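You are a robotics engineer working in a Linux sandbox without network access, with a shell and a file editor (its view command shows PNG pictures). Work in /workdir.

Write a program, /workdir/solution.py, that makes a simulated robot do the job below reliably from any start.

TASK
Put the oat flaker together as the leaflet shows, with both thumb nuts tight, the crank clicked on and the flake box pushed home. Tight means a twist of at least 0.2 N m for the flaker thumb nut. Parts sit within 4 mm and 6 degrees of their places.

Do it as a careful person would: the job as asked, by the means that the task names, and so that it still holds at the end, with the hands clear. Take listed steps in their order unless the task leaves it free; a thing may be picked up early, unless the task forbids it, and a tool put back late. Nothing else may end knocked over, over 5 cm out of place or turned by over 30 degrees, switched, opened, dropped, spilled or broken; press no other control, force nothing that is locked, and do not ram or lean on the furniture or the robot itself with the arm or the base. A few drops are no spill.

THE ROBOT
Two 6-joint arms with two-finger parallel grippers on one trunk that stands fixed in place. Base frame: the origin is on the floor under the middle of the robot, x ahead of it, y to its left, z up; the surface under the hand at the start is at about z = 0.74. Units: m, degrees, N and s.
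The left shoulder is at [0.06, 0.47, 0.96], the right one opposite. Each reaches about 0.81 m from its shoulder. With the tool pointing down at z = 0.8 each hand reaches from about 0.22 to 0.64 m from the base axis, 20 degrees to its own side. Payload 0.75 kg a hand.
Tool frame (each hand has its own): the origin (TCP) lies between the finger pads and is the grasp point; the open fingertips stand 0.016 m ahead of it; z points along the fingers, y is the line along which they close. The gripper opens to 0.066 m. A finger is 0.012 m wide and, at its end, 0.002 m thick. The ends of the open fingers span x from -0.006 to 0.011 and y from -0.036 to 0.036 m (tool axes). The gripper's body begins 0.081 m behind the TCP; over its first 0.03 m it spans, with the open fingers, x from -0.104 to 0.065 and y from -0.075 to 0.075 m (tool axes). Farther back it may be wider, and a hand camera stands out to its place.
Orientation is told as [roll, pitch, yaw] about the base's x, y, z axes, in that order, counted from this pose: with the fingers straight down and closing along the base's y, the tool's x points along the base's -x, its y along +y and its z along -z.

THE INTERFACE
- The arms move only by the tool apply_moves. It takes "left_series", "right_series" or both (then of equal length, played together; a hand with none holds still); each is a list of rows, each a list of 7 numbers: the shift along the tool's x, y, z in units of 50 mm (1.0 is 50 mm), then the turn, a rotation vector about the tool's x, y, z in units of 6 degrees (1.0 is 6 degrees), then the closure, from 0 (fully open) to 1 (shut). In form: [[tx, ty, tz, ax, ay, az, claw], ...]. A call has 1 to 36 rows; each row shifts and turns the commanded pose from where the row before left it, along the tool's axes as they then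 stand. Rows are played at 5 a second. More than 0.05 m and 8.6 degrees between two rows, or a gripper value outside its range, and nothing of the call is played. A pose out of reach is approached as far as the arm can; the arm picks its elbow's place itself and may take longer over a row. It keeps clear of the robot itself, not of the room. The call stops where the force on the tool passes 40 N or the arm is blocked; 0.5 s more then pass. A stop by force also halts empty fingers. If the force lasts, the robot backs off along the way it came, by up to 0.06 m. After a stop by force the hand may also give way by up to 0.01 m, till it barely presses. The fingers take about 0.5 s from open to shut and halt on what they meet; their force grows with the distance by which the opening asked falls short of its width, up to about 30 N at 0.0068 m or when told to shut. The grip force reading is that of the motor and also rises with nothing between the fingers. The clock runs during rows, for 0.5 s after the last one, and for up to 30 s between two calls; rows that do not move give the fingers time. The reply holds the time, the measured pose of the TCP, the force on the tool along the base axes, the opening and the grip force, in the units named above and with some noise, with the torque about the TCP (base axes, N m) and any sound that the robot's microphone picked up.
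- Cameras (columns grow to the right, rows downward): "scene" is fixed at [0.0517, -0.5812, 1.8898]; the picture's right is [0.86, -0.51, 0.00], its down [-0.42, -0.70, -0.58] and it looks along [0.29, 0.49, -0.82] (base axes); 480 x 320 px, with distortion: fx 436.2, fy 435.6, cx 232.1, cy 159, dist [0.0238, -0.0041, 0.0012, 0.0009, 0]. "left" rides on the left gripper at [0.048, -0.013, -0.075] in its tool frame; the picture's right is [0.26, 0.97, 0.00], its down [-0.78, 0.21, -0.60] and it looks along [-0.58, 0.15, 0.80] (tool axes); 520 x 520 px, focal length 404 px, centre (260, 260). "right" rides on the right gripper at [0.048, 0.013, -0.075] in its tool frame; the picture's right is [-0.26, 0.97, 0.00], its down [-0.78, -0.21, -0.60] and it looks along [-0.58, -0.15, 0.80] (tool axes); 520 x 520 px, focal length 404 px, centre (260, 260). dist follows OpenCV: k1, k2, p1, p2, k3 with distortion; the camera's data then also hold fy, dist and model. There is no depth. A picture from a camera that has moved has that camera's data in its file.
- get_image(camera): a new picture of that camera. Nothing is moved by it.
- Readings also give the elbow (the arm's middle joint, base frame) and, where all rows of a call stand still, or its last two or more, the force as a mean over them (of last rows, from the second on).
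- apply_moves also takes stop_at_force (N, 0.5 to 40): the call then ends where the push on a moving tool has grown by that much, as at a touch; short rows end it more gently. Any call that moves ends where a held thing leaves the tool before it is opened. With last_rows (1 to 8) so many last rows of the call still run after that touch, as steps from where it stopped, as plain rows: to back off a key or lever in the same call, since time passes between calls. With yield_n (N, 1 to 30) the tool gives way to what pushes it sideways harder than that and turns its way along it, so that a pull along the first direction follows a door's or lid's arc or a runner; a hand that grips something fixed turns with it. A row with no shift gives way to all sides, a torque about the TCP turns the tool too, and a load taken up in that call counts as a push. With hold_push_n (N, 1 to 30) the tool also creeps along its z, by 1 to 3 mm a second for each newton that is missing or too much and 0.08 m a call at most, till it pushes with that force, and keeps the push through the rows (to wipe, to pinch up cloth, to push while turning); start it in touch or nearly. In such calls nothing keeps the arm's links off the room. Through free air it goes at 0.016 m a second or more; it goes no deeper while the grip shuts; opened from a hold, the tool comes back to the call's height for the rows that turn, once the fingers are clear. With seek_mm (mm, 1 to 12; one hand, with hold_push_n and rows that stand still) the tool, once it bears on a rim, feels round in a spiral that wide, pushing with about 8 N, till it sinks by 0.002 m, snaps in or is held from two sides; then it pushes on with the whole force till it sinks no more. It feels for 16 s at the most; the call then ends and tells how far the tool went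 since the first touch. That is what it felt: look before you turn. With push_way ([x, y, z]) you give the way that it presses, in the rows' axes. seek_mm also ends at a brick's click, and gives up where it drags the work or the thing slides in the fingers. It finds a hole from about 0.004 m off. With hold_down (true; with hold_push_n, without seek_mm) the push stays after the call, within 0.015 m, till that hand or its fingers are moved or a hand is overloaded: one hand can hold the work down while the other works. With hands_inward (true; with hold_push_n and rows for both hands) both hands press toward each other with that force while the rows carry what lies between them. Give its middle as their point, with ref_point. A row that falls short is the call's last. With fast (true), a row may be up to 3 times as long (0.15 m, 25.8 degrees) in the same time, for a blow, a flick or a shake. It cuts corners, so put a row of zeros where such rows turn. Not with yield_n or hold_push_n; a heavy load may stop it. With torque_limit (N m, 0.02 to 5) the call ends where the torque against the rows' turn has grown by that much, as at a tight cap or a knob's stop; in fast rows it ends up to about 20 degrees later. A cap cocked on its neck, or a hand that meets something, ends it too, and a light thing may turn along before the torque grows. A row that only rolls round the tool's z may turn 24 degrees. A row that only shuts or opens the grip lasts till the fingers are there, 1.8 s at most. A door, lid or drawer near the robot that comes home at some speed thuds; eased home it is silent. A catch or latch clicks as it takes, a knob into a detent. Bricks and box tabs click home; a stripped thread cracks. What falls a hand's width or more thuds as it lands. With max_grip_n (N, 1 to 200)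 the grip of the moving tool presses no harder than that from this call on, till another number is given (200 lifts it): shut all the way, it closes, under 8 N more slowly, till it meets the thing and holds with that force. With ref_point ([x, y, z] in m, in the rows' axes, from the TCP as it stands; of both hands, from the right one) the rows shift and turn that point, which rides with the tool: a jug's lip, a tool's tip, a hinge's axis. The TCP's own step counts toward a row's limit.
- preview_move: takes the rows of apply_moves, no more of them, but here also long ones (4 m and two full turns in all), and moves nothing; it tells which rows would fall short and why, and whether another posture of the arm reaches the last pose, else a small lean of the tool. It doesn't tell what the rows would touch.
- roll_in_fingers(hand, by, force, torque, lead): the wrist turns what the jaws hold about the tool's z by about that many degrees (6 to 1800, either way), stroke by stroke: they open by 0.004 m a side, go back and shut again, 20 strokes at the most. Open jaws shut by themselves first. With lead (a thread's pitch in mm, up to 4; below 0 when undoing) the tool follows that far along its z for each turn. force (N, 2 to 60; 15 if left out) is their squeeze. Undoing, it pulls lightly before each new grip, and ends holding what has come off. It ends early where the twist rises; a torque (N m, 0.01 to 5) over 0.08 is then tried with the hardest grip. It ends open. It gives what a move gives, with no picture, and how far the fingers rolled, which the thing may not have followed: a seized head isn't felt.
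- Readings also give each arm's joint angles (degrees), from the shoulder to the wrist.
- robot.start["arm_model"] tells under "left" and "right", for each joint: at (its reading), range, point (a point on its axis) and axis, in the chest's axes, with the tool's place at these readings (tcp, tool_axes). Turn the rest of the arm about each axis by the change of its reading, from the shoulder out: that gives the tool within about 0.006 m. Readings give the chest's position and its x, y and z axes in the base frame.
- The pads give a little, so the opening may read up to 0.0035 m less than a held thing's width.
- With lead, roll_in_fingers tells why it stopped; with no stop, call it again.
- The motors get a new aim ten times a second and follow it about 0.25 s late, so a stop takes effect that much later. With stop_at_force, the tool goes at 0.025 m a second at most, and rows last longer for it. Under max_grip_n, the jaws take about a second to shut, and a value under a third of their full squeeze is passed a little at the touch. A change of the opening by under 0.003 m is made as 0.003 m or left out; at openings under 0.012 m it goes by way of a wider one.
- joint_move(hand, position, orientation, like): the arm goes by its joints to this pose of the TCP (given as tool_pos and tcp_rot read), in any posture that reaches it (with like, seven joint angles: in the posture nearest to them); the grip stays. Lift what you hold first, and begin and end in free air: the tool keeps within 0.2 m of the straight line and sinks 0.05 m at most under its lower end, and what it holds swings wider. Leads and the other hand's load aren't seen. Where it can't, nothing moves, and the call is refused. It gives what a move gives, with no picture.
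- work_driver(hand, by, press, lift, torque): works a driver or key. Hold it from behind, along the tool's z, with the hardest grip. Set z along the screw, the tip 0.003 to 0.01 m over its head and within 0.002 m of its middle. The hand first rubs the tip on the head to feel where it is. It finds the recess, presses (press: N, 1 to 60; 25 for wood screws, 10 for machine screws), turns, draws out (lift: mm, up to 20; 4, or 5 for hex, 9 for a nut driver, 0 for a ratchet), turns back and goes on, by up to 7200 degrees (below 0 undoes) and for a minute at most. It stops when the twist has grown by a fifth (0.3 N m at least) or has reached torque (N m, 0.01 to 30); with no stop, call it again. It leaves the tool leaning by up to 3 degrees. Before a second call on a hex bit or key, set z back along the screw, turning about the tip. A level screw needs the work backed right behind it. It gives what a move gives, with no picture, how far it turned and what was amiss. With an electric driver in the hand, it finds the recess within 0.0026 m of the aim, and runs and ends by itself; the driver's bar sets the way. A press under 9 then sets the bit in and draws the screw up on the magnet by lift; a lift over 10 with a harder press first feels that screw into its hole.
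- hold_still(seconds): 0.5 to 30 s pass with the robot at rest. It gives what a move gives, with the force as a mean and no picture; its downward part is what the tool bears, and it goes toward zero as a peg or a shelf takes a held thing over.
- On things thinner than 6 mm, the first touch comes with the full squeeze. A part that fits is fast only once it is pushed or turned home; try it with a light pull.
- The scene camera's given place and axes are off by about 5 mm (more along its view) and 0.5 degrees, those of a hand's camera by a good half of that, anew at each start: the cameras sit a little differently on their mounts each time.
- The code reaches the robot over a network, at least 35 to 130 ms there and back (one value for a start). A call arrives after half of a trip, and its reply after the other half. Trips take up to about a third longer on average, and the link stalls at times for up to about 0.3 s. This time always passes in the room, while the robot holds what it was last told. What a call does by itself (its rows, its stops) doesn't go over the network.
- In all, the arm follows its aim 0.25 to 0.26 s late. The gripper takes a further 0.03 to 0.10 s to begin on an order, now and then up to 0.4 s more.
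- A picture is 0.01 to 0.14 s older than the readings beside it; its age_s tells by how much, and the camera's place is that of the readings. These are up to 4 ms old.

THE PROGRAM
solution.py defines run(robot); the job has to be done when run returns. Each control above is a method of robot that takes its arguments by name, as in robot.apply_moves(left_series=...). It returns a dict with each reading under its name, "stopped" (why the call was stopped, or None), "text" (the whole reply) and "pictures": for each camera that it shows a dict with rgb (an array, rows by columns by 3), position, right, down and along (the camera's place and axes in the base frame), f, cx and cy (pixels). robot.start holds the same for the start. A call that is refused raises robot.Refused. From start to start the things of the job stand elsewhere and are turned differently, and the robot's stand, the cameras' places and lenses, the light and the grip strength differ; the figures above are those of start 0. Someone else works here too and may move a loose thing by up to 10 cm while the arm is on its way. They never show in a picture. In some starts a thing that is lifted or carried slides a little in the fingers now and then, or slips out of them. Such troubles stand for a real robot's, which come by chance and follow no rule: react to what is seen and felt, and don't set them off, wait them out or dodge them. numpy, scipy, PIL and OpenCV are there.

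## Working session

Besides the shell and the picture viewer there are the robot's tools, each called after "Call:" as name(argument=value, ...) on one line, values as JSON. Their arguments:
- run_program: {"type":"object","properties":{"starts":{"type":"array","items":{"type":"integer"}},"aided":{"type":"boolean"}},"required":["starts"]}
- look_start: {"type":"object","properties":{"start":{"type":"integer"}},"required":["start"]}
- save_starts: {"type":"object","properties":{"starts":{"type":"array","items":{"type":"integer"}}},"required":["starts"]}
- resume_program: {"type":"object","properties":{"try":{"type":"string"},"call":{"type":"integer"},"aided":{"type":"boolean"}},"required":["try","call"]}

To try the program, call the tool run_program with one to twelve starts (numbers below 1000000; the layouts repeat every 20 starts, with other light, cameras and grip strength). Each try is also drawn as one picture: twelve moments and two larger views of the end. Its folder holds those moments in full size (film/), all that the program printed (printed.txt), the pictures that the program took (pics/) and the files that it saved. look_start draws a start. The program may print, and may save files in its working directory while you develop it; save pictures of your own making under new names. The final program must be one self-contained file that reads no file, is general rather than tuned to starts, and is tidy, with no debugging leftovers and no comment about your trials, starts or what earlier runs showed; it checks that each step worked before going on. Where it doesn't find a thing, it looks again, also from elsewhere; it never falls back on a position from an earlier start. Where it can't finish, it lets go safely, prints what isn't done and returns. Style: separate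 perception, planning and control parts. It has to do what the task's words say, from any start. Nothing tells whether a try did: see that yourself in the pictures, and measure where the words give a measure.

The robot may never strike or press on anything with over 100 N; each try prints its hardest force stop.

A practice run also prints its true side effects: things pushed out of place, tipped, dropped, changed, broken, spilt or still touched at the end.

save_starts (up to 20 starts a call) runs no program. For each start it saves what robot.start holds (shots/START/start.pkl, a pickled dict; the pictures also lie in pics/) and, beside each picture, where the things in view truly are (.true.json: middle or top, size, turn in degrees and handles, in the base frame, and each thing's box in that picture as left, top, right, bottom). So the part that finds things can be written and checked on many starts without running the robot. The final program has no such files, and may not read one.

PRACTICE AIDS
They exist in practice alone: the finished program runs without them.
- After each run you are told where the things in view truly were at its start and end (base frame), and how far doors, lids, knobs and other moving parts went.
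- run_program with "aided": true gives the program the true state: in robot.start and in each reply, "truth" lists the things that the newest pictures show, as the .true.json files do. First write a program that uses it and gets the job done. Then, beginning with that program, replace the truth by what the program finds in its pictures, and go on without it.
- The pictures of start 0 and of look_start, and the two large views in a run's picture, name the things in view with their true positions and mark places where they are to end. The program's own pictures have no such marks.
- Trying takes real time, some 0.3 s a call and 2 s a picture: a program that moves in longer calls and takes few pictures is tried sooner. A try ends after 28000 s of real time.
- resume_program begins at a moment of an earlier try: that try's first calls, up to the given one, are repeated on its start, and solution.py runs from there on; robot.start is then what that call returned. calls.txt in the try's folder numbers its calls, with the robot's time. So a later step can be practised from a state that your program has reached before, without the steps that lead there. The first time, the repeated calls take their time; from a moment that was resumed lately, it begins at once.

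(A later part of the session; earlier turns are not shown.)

View /workdir/tmp/a.jpg

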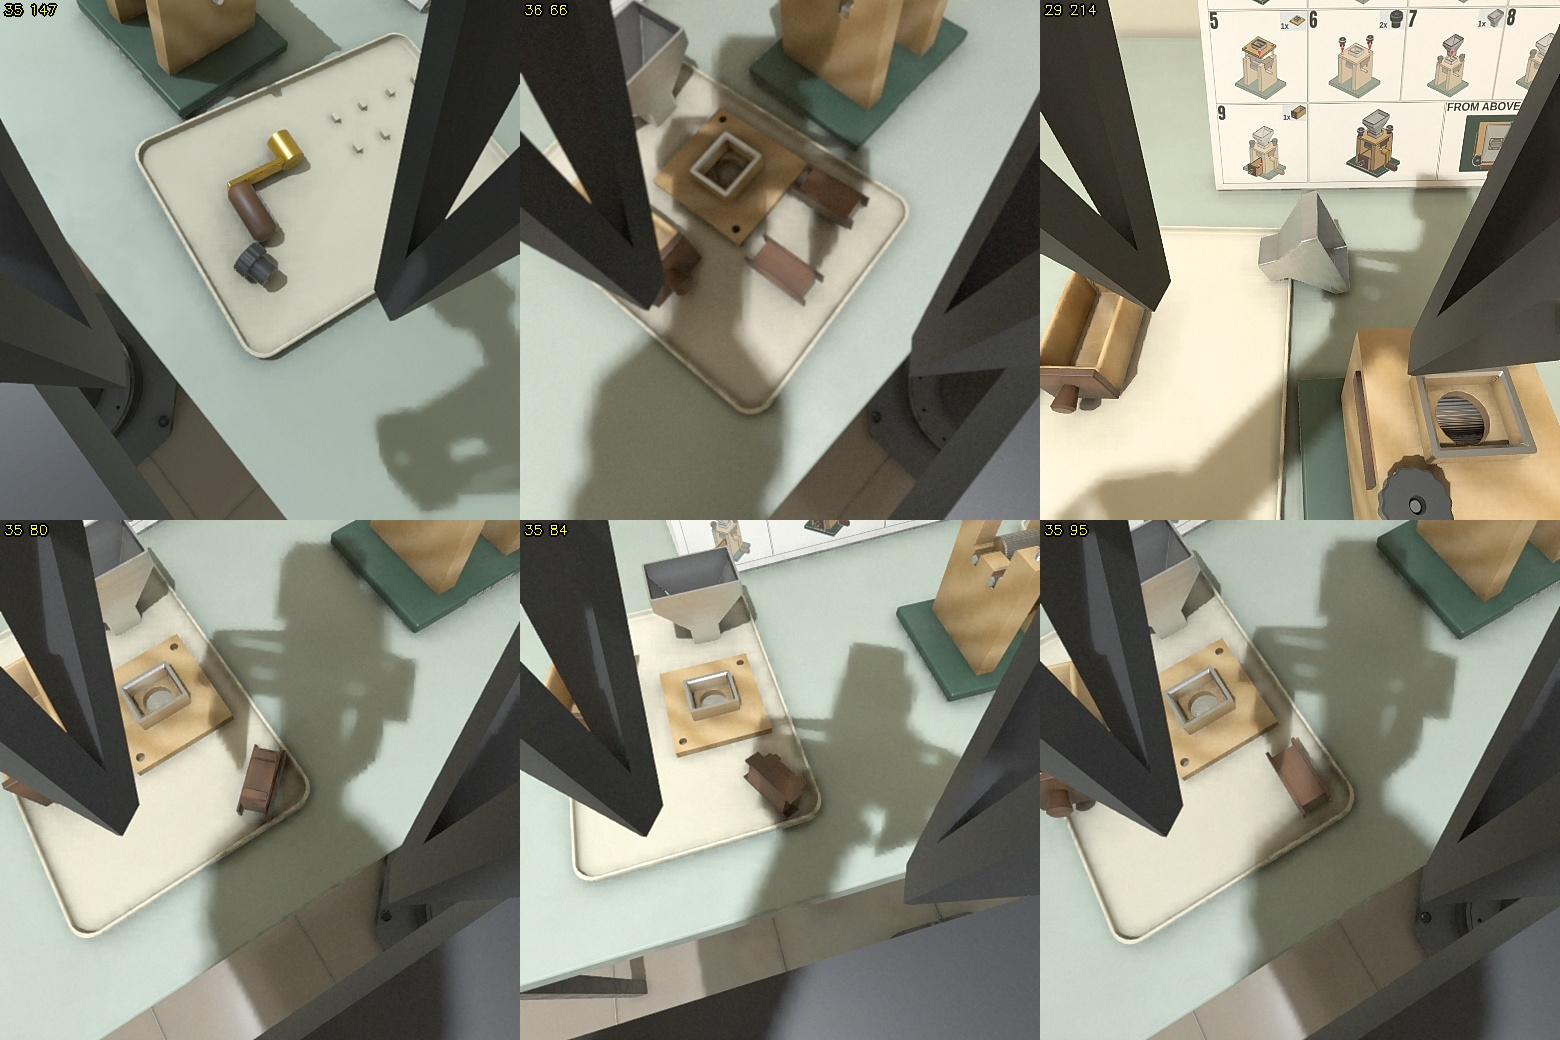

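```bash
cd /workdir && wc -l src/*.py
```

```text
    18 src/0_header.py
    94 src/a_geometry.py
   125 src/b_shapes.py
   155 src/c_parts.py
   103 src/d_chain.py
   371 src/e_perception.py
   284 src/f_planning.py
   233 src/g_control.py
   268 src/h_bench.py
   405 src/i_job.py
  2056 total
```

```bash
cd /workdir && cat src/0_header.py src/a_geometry.py src/b_shapes.py src/c_parts.py
```

```text
"""Puts the oat flaker together with two soft arms, guided by the hand cameras.

The parts are found by matching their shapes to the pictures. The same matching calibrates
the arms, measures how a part lies in the fingers and checks that it sits in its place.
"""

import copy
import itertools
from collections import namedtuple
from functools import cache, cached_property

import cv2
import numpy as np
from numpy.lib.stride_tricks import sliding_window_view
from scipy.optimize import least_squares
from scipy.spatial import ConvexHull
from scipy.spatial.transform import Rotation

# ======================================================================================
# Geometry
# ======================================================================================

MM = 0.001
EX, EY, EZ = np.eye(3)
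TOOL_DOWN = np.diag([-1.0, 1.0, -1.0])


def unit(v):
    return np.asarray(v, float) / np.linalg.norm(v)


def turn(vector):
    """Rotation matrix of a rotation vector (radians)."""
    return cv2.Rodrigues(np.asarray(vector, float))[0]


def turn_vector(matrix):
    return Rotation.from_matrix(matrix[:3, :3]).as_rotvec()


def about(axis, degrees):
    return turn(np.asarray(axis) * np.radians(degrees))


def pose(rotation=None, position=(0, 0, 0)):
    result = np.eye(4)
    if rotation is not None:
        result[:3, :3] = rotation
    result[:3, 3] = position
    return result


def inverse(a):
    return pose(a[:3, :3].T, -a[:3, :3].T @ a[:3, 3])


def carry(a, points):
    """Points given in the frame of pose a, told in a's parent frame."""
    return np.asarray(points, float) @ a[:3, :3].T + a[:3, 3]


def shifted(a, shift):
    return pose(a[:3, :3], a[:3, 3] + shift)


def nudged(a, step):
    """Pose a, shifted by step[:3] and turned about its own origin by step[3:] (parent's axes)."""
    return pose(turn(step[3:]) @ a[:3, :3], a[:3, 3] + step[:3])


def difference(a, b):
    """The step that nudges b to a."""
    return np.r_[a[:3, 3] - b[:3, 3], turn_vector(a[:3, :3] @ b[:3, :3].T)]


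def flat_pose(x, y, z, yaw=0.0):
    return pose(about(EZ, yaw), (x, y, z))


def heading(v):
    return np.degrees(np.arctan2(v[1], v[0]))


def wrapped(angle, period=360.0):
    return (angle + period / 2) % period - period / 2


def angle_between(a, b):
    return np.degrees(np.arccos(np.clip(unit(a) @ unit(b), -1, 1)))


def spread(shift_mm, turn_degrees):
    """Six standard deviations of a pose."""
    return np.r_[np.broadcast_to(shift_mm, 3) * MM, np.radians(np.broadcast_to(turn_degrees, 3))]


def leaning(yaw, tilt):
    """The tool's axes when tipped forward from pointing down and then turned about the vertical."""
    return about(EZ, yaw) @ about(EY, -tilt) @ TOOL_DOWN


def lever(arm):
    """Maps a small step of a body at one point to its step at a point that lies this far off."""
    result = np.eye(6)
    result[:3, 3:] = np.cross(arm, np.eye(3))
    return result


def firmness(deviations, axes=np.eye(3), pivot=(0, 0, 0)):
    """Inverse covariance of a pose, from six standard deviations along given axes at a point off its origin."""
    scaled = np.kron(np.eye(2), axes[:3, :3].T) @ lever(pivot) / deviations[:, None]
    return scaled.T @ scaled
# ======================================================================================
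# Shapes: every thing is a union of convex solids, given in mm
# ======================================================================================

BACKGROUND, WOOD, WALNUT, GREEN, BRASS, BLACK, STEEL, HOLE, FINGER = range(9)


def cuboid(x, y, z):
    return np.array(list(itertools.product(x, y, z)), float)


def slab(outline_xz, y):
    return np.array([(x, side, z) for x, z in outline_xz for side in y], float)


def lathe(axis, centre, profile, facets=24):
    """Round solid along a base axis; the profile lists (place along the axis, radius)."""
    angles = np.arange(facets) * 2 * np.pi / facets
    ring = np.c_[np.cos(angles), np.sin(angles)] * (1 + (np.pi / facets) ** 2 / 3)
    return np.vstack([np.insert(centre + radius * ring, axis, along, axis=1) for along, radius in profile])


def funnel_walls(low, high, wall):
    """The four walls of a rectangular duct between two levels (half x, half y, z)."""
    walls = []
    for axis, sign in itertools.product((0, 1), (-1, 1)):
        corners = []
        for (half_x, half_y, z), inset, end in itertools.product((low, high), (0, wall), (-1, 1)):
            signs = (sign, end) if axis == 0 else (end, sign)
            corners.append((signs[0] * (half_x - inset), signs[1] * (half_y - inset), z))
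        walls.append(np.array(corners))
    return walls


def ball_around(points):
    middle = (points.min(0) + points.max(0)) / 2
    return middle, np.linalg.norm(points - middle, axis=1).max()


class Shape:
    """Faces and edges of a list of (material, corner points) solids."""

    def __init__(self, solids, name=""):
        planes, materials, starts, edges, corners = [], [], [], [], []
        for material, points in solids:
            hull = ConvexHull(points * MM)
            alike = np.abs(hull.equations[:, None] - hull.equations[None]).max(2) < 1e-6
            firsts, face_of = np.unique(alike.argmax(1), return_inverse=True)
            for facet, neighbours in enumerate(hull.neighbors):
                for corner, other in enumerate(neighbours):
                    if other > facet and face_of[other] != face_of[facet]:
                        ends = np.delete(hull.simplices[facet], corner) + len(corners)
                        edges.append([*ends, face_of[facet] + len(planes), face_of[other] + len(planes)])
            starts.append(len(planes))
            planes.extend(hull.equations[firsts])
            materials.extend([material] * len(firsts))
            corners.extend(hull.points)
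        self.planes, self.materials = np.array(planes), np.array(materials)
        self.edges, self.corners = np.array(edges), np.array(corners)
        self.solids = list(zip(starts, starts[1:] + [len(planes)]))
        self.recipe, self.name = solids, name
        self.balls = [ball_around(points * MM) for _, points in solids]
        self.middle, self.radius = ball_around(self.corners)

    @cached_property
    def skin(self):
        """Points some millimetres apart along all edges."""
        points = np.vstack([np.linspace(a, b, 2 + int(np.linalg.norm(a - b) / 0.006))
                            for a, b in self.corners[self.edges[:, :2]]])
        return points[np.unique(np.round(points / 0.003), axis=0, return_index=True)[1]]

    def distance(self, points):
        """How far the nearest of the points stays outside, at the least."""
        points = points[np.linalg.norm(points - self.middle, axis=1) < self.radius + 0.03]
        heights = self.planes[:, :3] @ points.T + self.planes[:, 3:]
        return min(heights[first:last].max(0).min(initial=0.03) for first, last in self.solids)

    def cast(self, eye, rays):
        """Distance to the first face that each unit ray from the eye meets, and that face."""
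        distance, face = np.full(len(rays), np.inf), np.zeros(len(rays), int)
        heights = self.planes[:, :3] @ eye + self.planes[:, 3]
        for (first, last), (middle, radius) in zip(self.solids, self.balls):
            to_middle = middle - eye
            near = np.flatnonzero((rays @ to_middle) ** 2 > to_middle @ to_middle - radius ** 2)
            if not len(near):
                continue
            slopes = rays[near] @ self.planes[first:last, :3].T + 1e-12
            reach = -heights[first:last] / slopes
            entries = np.where(slopes < 0, reach, -np.inf)
            entry = entries.max(1)
            hit = (entry < np.where(slopes > 0, reach, np.inf).min(1)) & (entry > 0) & (entry < distance[near])
            distance[near[hit]] = entry[hit]
            face[near[hit]] = first + entries[hit].argmax(1)
        return distance, face

    def edge_samples(self, eye, spacing):
        """Edges (two corner numbers each) and places on them, a given view angle apart, that may show."""
        a, b, left, right = self.edges.T
        facing = self.planes[:, :3] @ eye + self.planes[:, 3] > 0
        sharp = (self.planes[left, :3] * self.planes[right, :3]).sum(1) < 0.9
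        shows = (facing[left] != facing[right]) | (facing[left] & sharp)
        rays = self.corners - eye
        rays /= np.linalg.norm(rays, axis=1)[:, None]
        lengths = np.linalg.norm(rays[a] - rays[b], axis=1) * shows
        ends = np.cumsum(lengths)
        places = np.arange(spacing / 2, ends[-1], spacing)
        edge = np.searchsorted(ends, places)
        return a[edge], b[edge], (ends[edge] - places) / lengths[edge]


def joined(bodies, name=""):
    """One shape made of several (shape, pose) bodies."""
    return Shape([(material, carry(place, points * MM) / MM)
                  for shape, place in bodies for material, points in shape.recipe], name)


def clearance(shape, place, bodies):
    """The least distance from a shape to other (shape, pose) bodies, up to 3 cm."""
    least = 0.03
    for other, where in bodies:
        between = inverse(where) @ place
        if np.linalg.norm(carry(between, shape.middle) - other.middle) < shape.radius + other.radius + least:
            least = min(least, other.distance(carry(between, shape.skin)),
                        shape.distance(carry(inverse(between), other.skin)))
    return least
def frame_solids():
    base = np.vstack([cuboid((-66, 66), (-80, 80), (1, 10.8)), cuboid((-64.8, 64.8), (-78.8, 78.8), (0, 12))])
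    solids = [(GREEN, base), (WOOD, cuboid((44.3, 50), (-28, 28), (12, 68)))]
    middle_tooth = [(-11.2, 86), (-11.2, 97), (-9.7, 98.5), (9.7, 98.5), (11.2, 97), (11.2, 86)]
    ledge = [(20, 86), (20, 97), (21.5, 98.5), (50, 98.5), (50, 86)]
    for side in (-1, 1):
        y = (28 * side, 46.1 * side)
        solids += [(WOOD, cuboid((-50, 50), y, (12, 86))), (WOOD, slab(middle_tooth, y)),
                   (STEEL, lathe(2, (-39 * side, 37 * side), [(123.2, 3), (154.5, 3)], 16))]
        for end in (-1, 1):
            solids += [(WOOD, slab([(end * x, z) for x, z in ledge], y)),
                       (WOOD, cuboid((23 * end, 50 * end), y, (98.5, 123.2)))]
    return solids


def roller_solids(axle_end):
    return [(STEEL, lathe(1, (0, 0), [(-25.1, 15), (25.1, 15)])),
            (STEEL, lathe(1, (0, 0), [(-axle_end, 3), (1 - axle_end, 4), (45, 4), (46, 3)], 16))]


def block_solids():
    solids = [(WALNUT, np.vstack([cuboid((-20.8, 20.8), (-9, 9), (4,)), cuboid((-22.3, 22.3), (-9, 9), (5.5, 28.5))]))]
    for side in (-1, 1):
        flange = [cuboid((-27.9, 27.9), (inner * side, 12.6 * side), z) for inner, z in ((11, (13.4,)), (9.5, (15, 28.5)))]
        solids += [(WALNUT, np.vstack(flange)), (WALNUT, cuboid((11.8 * side, 19.4 * side), (-9, 9), (0, 4)))]
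    return solids


def cover_solids():
    solids = [(WOOD, cuboid((-50, 50), (-46, 46), (0, 7.9))), (HOLE, lathe(2, (0, 0), [(7, 12.9), (7.92, 12.9)]))]
    solids += [(STEEL, wall) for wall in funnel_walls((20.2, 23.2, 7.9), (20.2, 23.2, 22), 3)]
    return solids + [(HOLE, lathe(2, (-39 * side, 37 * side), [(7, 3.7), (7.92, 3.7)], 16)) for side in (-1, 1)]


def nut_solids():
    return [(STEEL, lathe(2, (0, 0), [(0, 9), (15, 9)])), (STEEL, lathe(2, (0, 0), [(15, 13.2), (26, 13.2)])),
            (HOLE, lathe(2, (0, 0), [(25, 3.1), (26.02, 3.1)], 16))]


def hopper_solids():
    levels = [(14.9, 17.5, 0), (14.9, 17.5, 20.6), (44, 29, 58.3), (44, 29, 72)]
    return [(STEEL, wall) for low, high in zip(levels, levels[1:]) for wall in funnel_walls(low, high, 2.1)]


def crank_solids():
    return [(BRASS, lathe(1, (0, 0), [(0, 11), (-26, 11)])), (HOLE, lathe(1, (0, 0), [(0.02, 5.2), (-1, 5.2)], 16)),
            (BRASS, cuboid((-61.6, 0), (-19.2, -24.7), (-6.2, 6.2))),
            (WALNUT, lathe(1, (-55, 0), [(-24.5, 7.9), (-26.5, 9.7), (-29, 10.6), (-69.3, 10.6),
                                         (-71.8, 9.7), (-74, 7.9)]))]


def box_solids():
    solids = [(WOOD, wall) for wall in funnel_walls((48.7, 26.7, 0), (48.7, 26.7, 45), 3.7)]
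    return solids + [(WOOD, cuboid((-45, 45), (-23, 23), (0, 3))), (WALNUT, cuboid((-54.3, -48.7), (-27, 27), (0, 52))),
                     (WALNUT, lathe(0, (0, 27.7), [(-54.3, 5.7), (-71.5, 8.7)]))]


FULL_GAP = 0.066
PINCH, FINGERTIP = np.array([(2.7, 0, 8), (3.3, 0, 15.8)]) * MM


def finger_solids(gap):
    """Both fingers in the tool frame: a blade and a heel each."""
    blade = np.vstack([cuboid((-1.64, 8.28), (0.08, 1.88), (15.8,)), cuboid((-24.84, 21.53), (6.48, 30.7), (-50,))])
    heel = np.vstack([cuboid((-25, 22), (6.5, 30), (-50, -81)), cuboid((-31, 29), (8, 30), (-60, -72))])
    return [(FINGER, (points + (0, gap / MM / 2, 0)) * (1, side, 1)) for points in (blade, heel) for side in (-1, 1)]


def hand_solids(gap):
    """The fingers with their rail, the housing and the camera."""
    return finger_solids(gap) + [(FINGER, cuboid((-31, 31), (-75, 75), (-81, -200))),
                                 (FINGER, cuboid((-104, 0), (-35, 35), (-81, -160))),
                                 (FINGER, cuboid((30, 65), (-35, 35), (-68, -115)))]


# ======================================================================================
# The parts: how each can be held and where the leaflet puts it
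# ======================================================================================

Grip = namedtuple("Grip", "tool width cost")
Kind = namedtuple("Kind", "shape side twins grips rivals falls handholds", defaults=[(), (), ()])
Step = namedtuple("Step", "kind seat way free entry wait")


def grips(points, depth, width, yaws, tilts, spins=(0,), best_tilt=0, cost=0):
    """Tool poses in a part's frame that pinch a point of it (mm), so far ahead of the TCP."""
    found = []
    for point, yaw, tilt, spin in itertools.product(np.atleast_2d(points), yaws, tilts, spins):
        tool = pose(leaning(yaw, tilt), (point - leaning(yaw, tilt) @ (2.7, 0, depth)) * MM)
        found.append(Grip(pose(about(EY, spin)) @ tool, width * MM, cost + abs(tilt - best_tilt)))
    return found


def turns(axis, step):
    return [pose(about(axis, angle)) for angle in range(0, 360, step)]


SAME, REVERSED = turns(EZ, 180)
TILTS, ROUND = range(-45, 46, 5), range(-180, 180, 5)
ROLLER_GRIPS = grips((0, 0, 40), -32.5, 30, (90, -90), range(-20, 21, 5), range(-30, 31, 10))
FRAME = Shape(frame_solids(), "frame")
TRUNK = Shape([(BLACK, cuboid((100, 178), (-700, 700), (700, 825)))], "trunk"), SAME
SHORT_SHAPE, LONG_SHAPE = Shape(roller_solids(46), "short roller"), Shape(roller_solids(76), "long roller")

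SHORT_ROLLER = Kind(SHORT_SHAPE, "right", [a @ b for a in turns(EY, 5) for b in (SAME, REVERSED)], ROLLER_GRIPS,
                    [(LONG_SHAPE, SAME), (LONG_SHAPE, REVERSED)])
LONG_ROLLER = Kind(LONG_SHAPE, "right", turns(EY, 5), ROLLER_GRIPS, [(SHORT_SHAPE, SAME), (LONG_SHAPE, REVERSED)])
BLOCK = Kind(Shape(block_solids(), "bearing block"), "left", (SAME, REVERSED),
             grips((0, 0, 22.5), 7, 25.2, (0, 180), TILTS) + grips((0, 0, 25), 11.5, 25.2, (0, 180), TILTS, cost=40),
             falls=[about(EX, angle) for angle in (75, 90, 180)] + [about(EY, angle) for angle in (58, 90)],
             handholds=grips((0, 0, 19), 10, 25.2, (0, 180), ROUND)
             + grips([(0, -11, 22), (0, 11, 22)], 9, 55.8, (90, -90), ROUND))
COVER = Kind(Shape(cover_solids(), "cover"), "left", (SAME, REVERSED),
             grips((0, 0, 17), 10, 46.4, (0, 180), TILTS) + grips((0, 0, 17), 10, 40.4, (90, -90), TILTS))
NUT = Kind(Shape(nut_solids(), "thumb nut"), "right", turns(EZ, 15),
           grips((0, 0, 20.5), 8, 26, range(0, 360, 15), range(0, 31, 5)), falls=[about(EX, a) for a in (75, 90, 180)],
           handholds=grips((0, 0, 17), 8, 26, (90, -90), ROUND))
HOPPER = Kind(Shape(hopper_solids(), "hopper"), "left", (SAME, REVERSED),
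              grips((0, 0, 65), 7, 58, (0, 180), TILTS)
              + grips([(-43, 0, 66), (43, 0, 66)], 10, 2.1, (90, -90), TILTS, cost=35),
              falls=[about(EX, 79), about(EY, 63.5), about(EX, 180)],
              handholds=grips((0, 0, 62), 8, 58, (0, 180), ROUND))
CRANK = Kind(Shape(crank_solids(), "crank"), "right", turns(EY, 10),
             [grip for flip in (0, 180)
              for grip in grips((-23, -22, 0), 9, 5.5, (0, 180), range(flip - 30, flip + 31, 5), best_tilt=flip + 10)],
             falls=[about(EX, 180)])
BOX = Kind(Shape(box_solids(), "flake box"), "left", (SAME,),
           grips((-30, 0, 33), 2, 53.4, (0,), range(25, 61, 5), best_tilt=40), falls=[about(EX, 90), about(EX, -90)],
           handholds=grips((-51.5, 0, 38), 4, 5.6, (90, -90), ROUND) + grips((-10, 0, 33), 2, 53.4, (0, 180), TILTS))


def lies(kind, floor, fall=np.eye(3)):
    """The poses in which a part can rest on a floor, upright or fallen over, leaving out those that look alike."""
    alike = sum(fall[2] @ twin[:3, :3] @ fall[2] > 0.9999 for twin in kind.twins)
    height = floor - (kind.shape.corners @ fall[2]).min()
    return [flat_pose(0, 0, height, yaw) @ pose(fall) for yaw in np.arange(6, 360 / alike, 12)]


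def fitting(kind, seat, way, free, entry, wait):
    return Step(kind, pose(None, np.array(seat) * MM), unit(way), free * MM, entry * MM, np.array(wait) * MM)


# Seat in the frame, way in, how far before the seat a part may be let go and enters its fit, and where it waits.
LEAFLET = [
    fitting(SHORT_ROLLER, (15.6, 0, 91.5), -EZ, 4, 45, (0, 0, 68)),
    fitting(LONG_ROLLER, (-15.6, 0, 91.5), -EZ, 6, 45, (0, 0, 68)),
    fitting(BLOCK, (0, -37, 96), -EZ, 0, 24, (0, 0, 50)),
    fitting(BLOCK, (0, 37, 96), -EZ, 0, 24, (0, 0, 50)),
    fitting(COVER, (0, 0, 125), -EZ, 0, 30, (0, 0, 57)),
    fitting(NUT, (-39, 37, 133), -EZ, 7, 22, (0, 0, 50)),
    fitting(NUT, (39, -37, 133), -EZ, 7, 22, (0, 0, 50)),
    fitting(HOPPER, (0, 0, 133), -EZ, 0, 14, (0, 0, 45)),
    fitting(CRANK, (-15.6, -56, 91.5), EY, 3, 22, (-20, -38, 40)),
    fitting(BOX, (-4.8, 0, 13), (1, 0, -0.06), 42, 95, (-120, 0, 55)),
]
```

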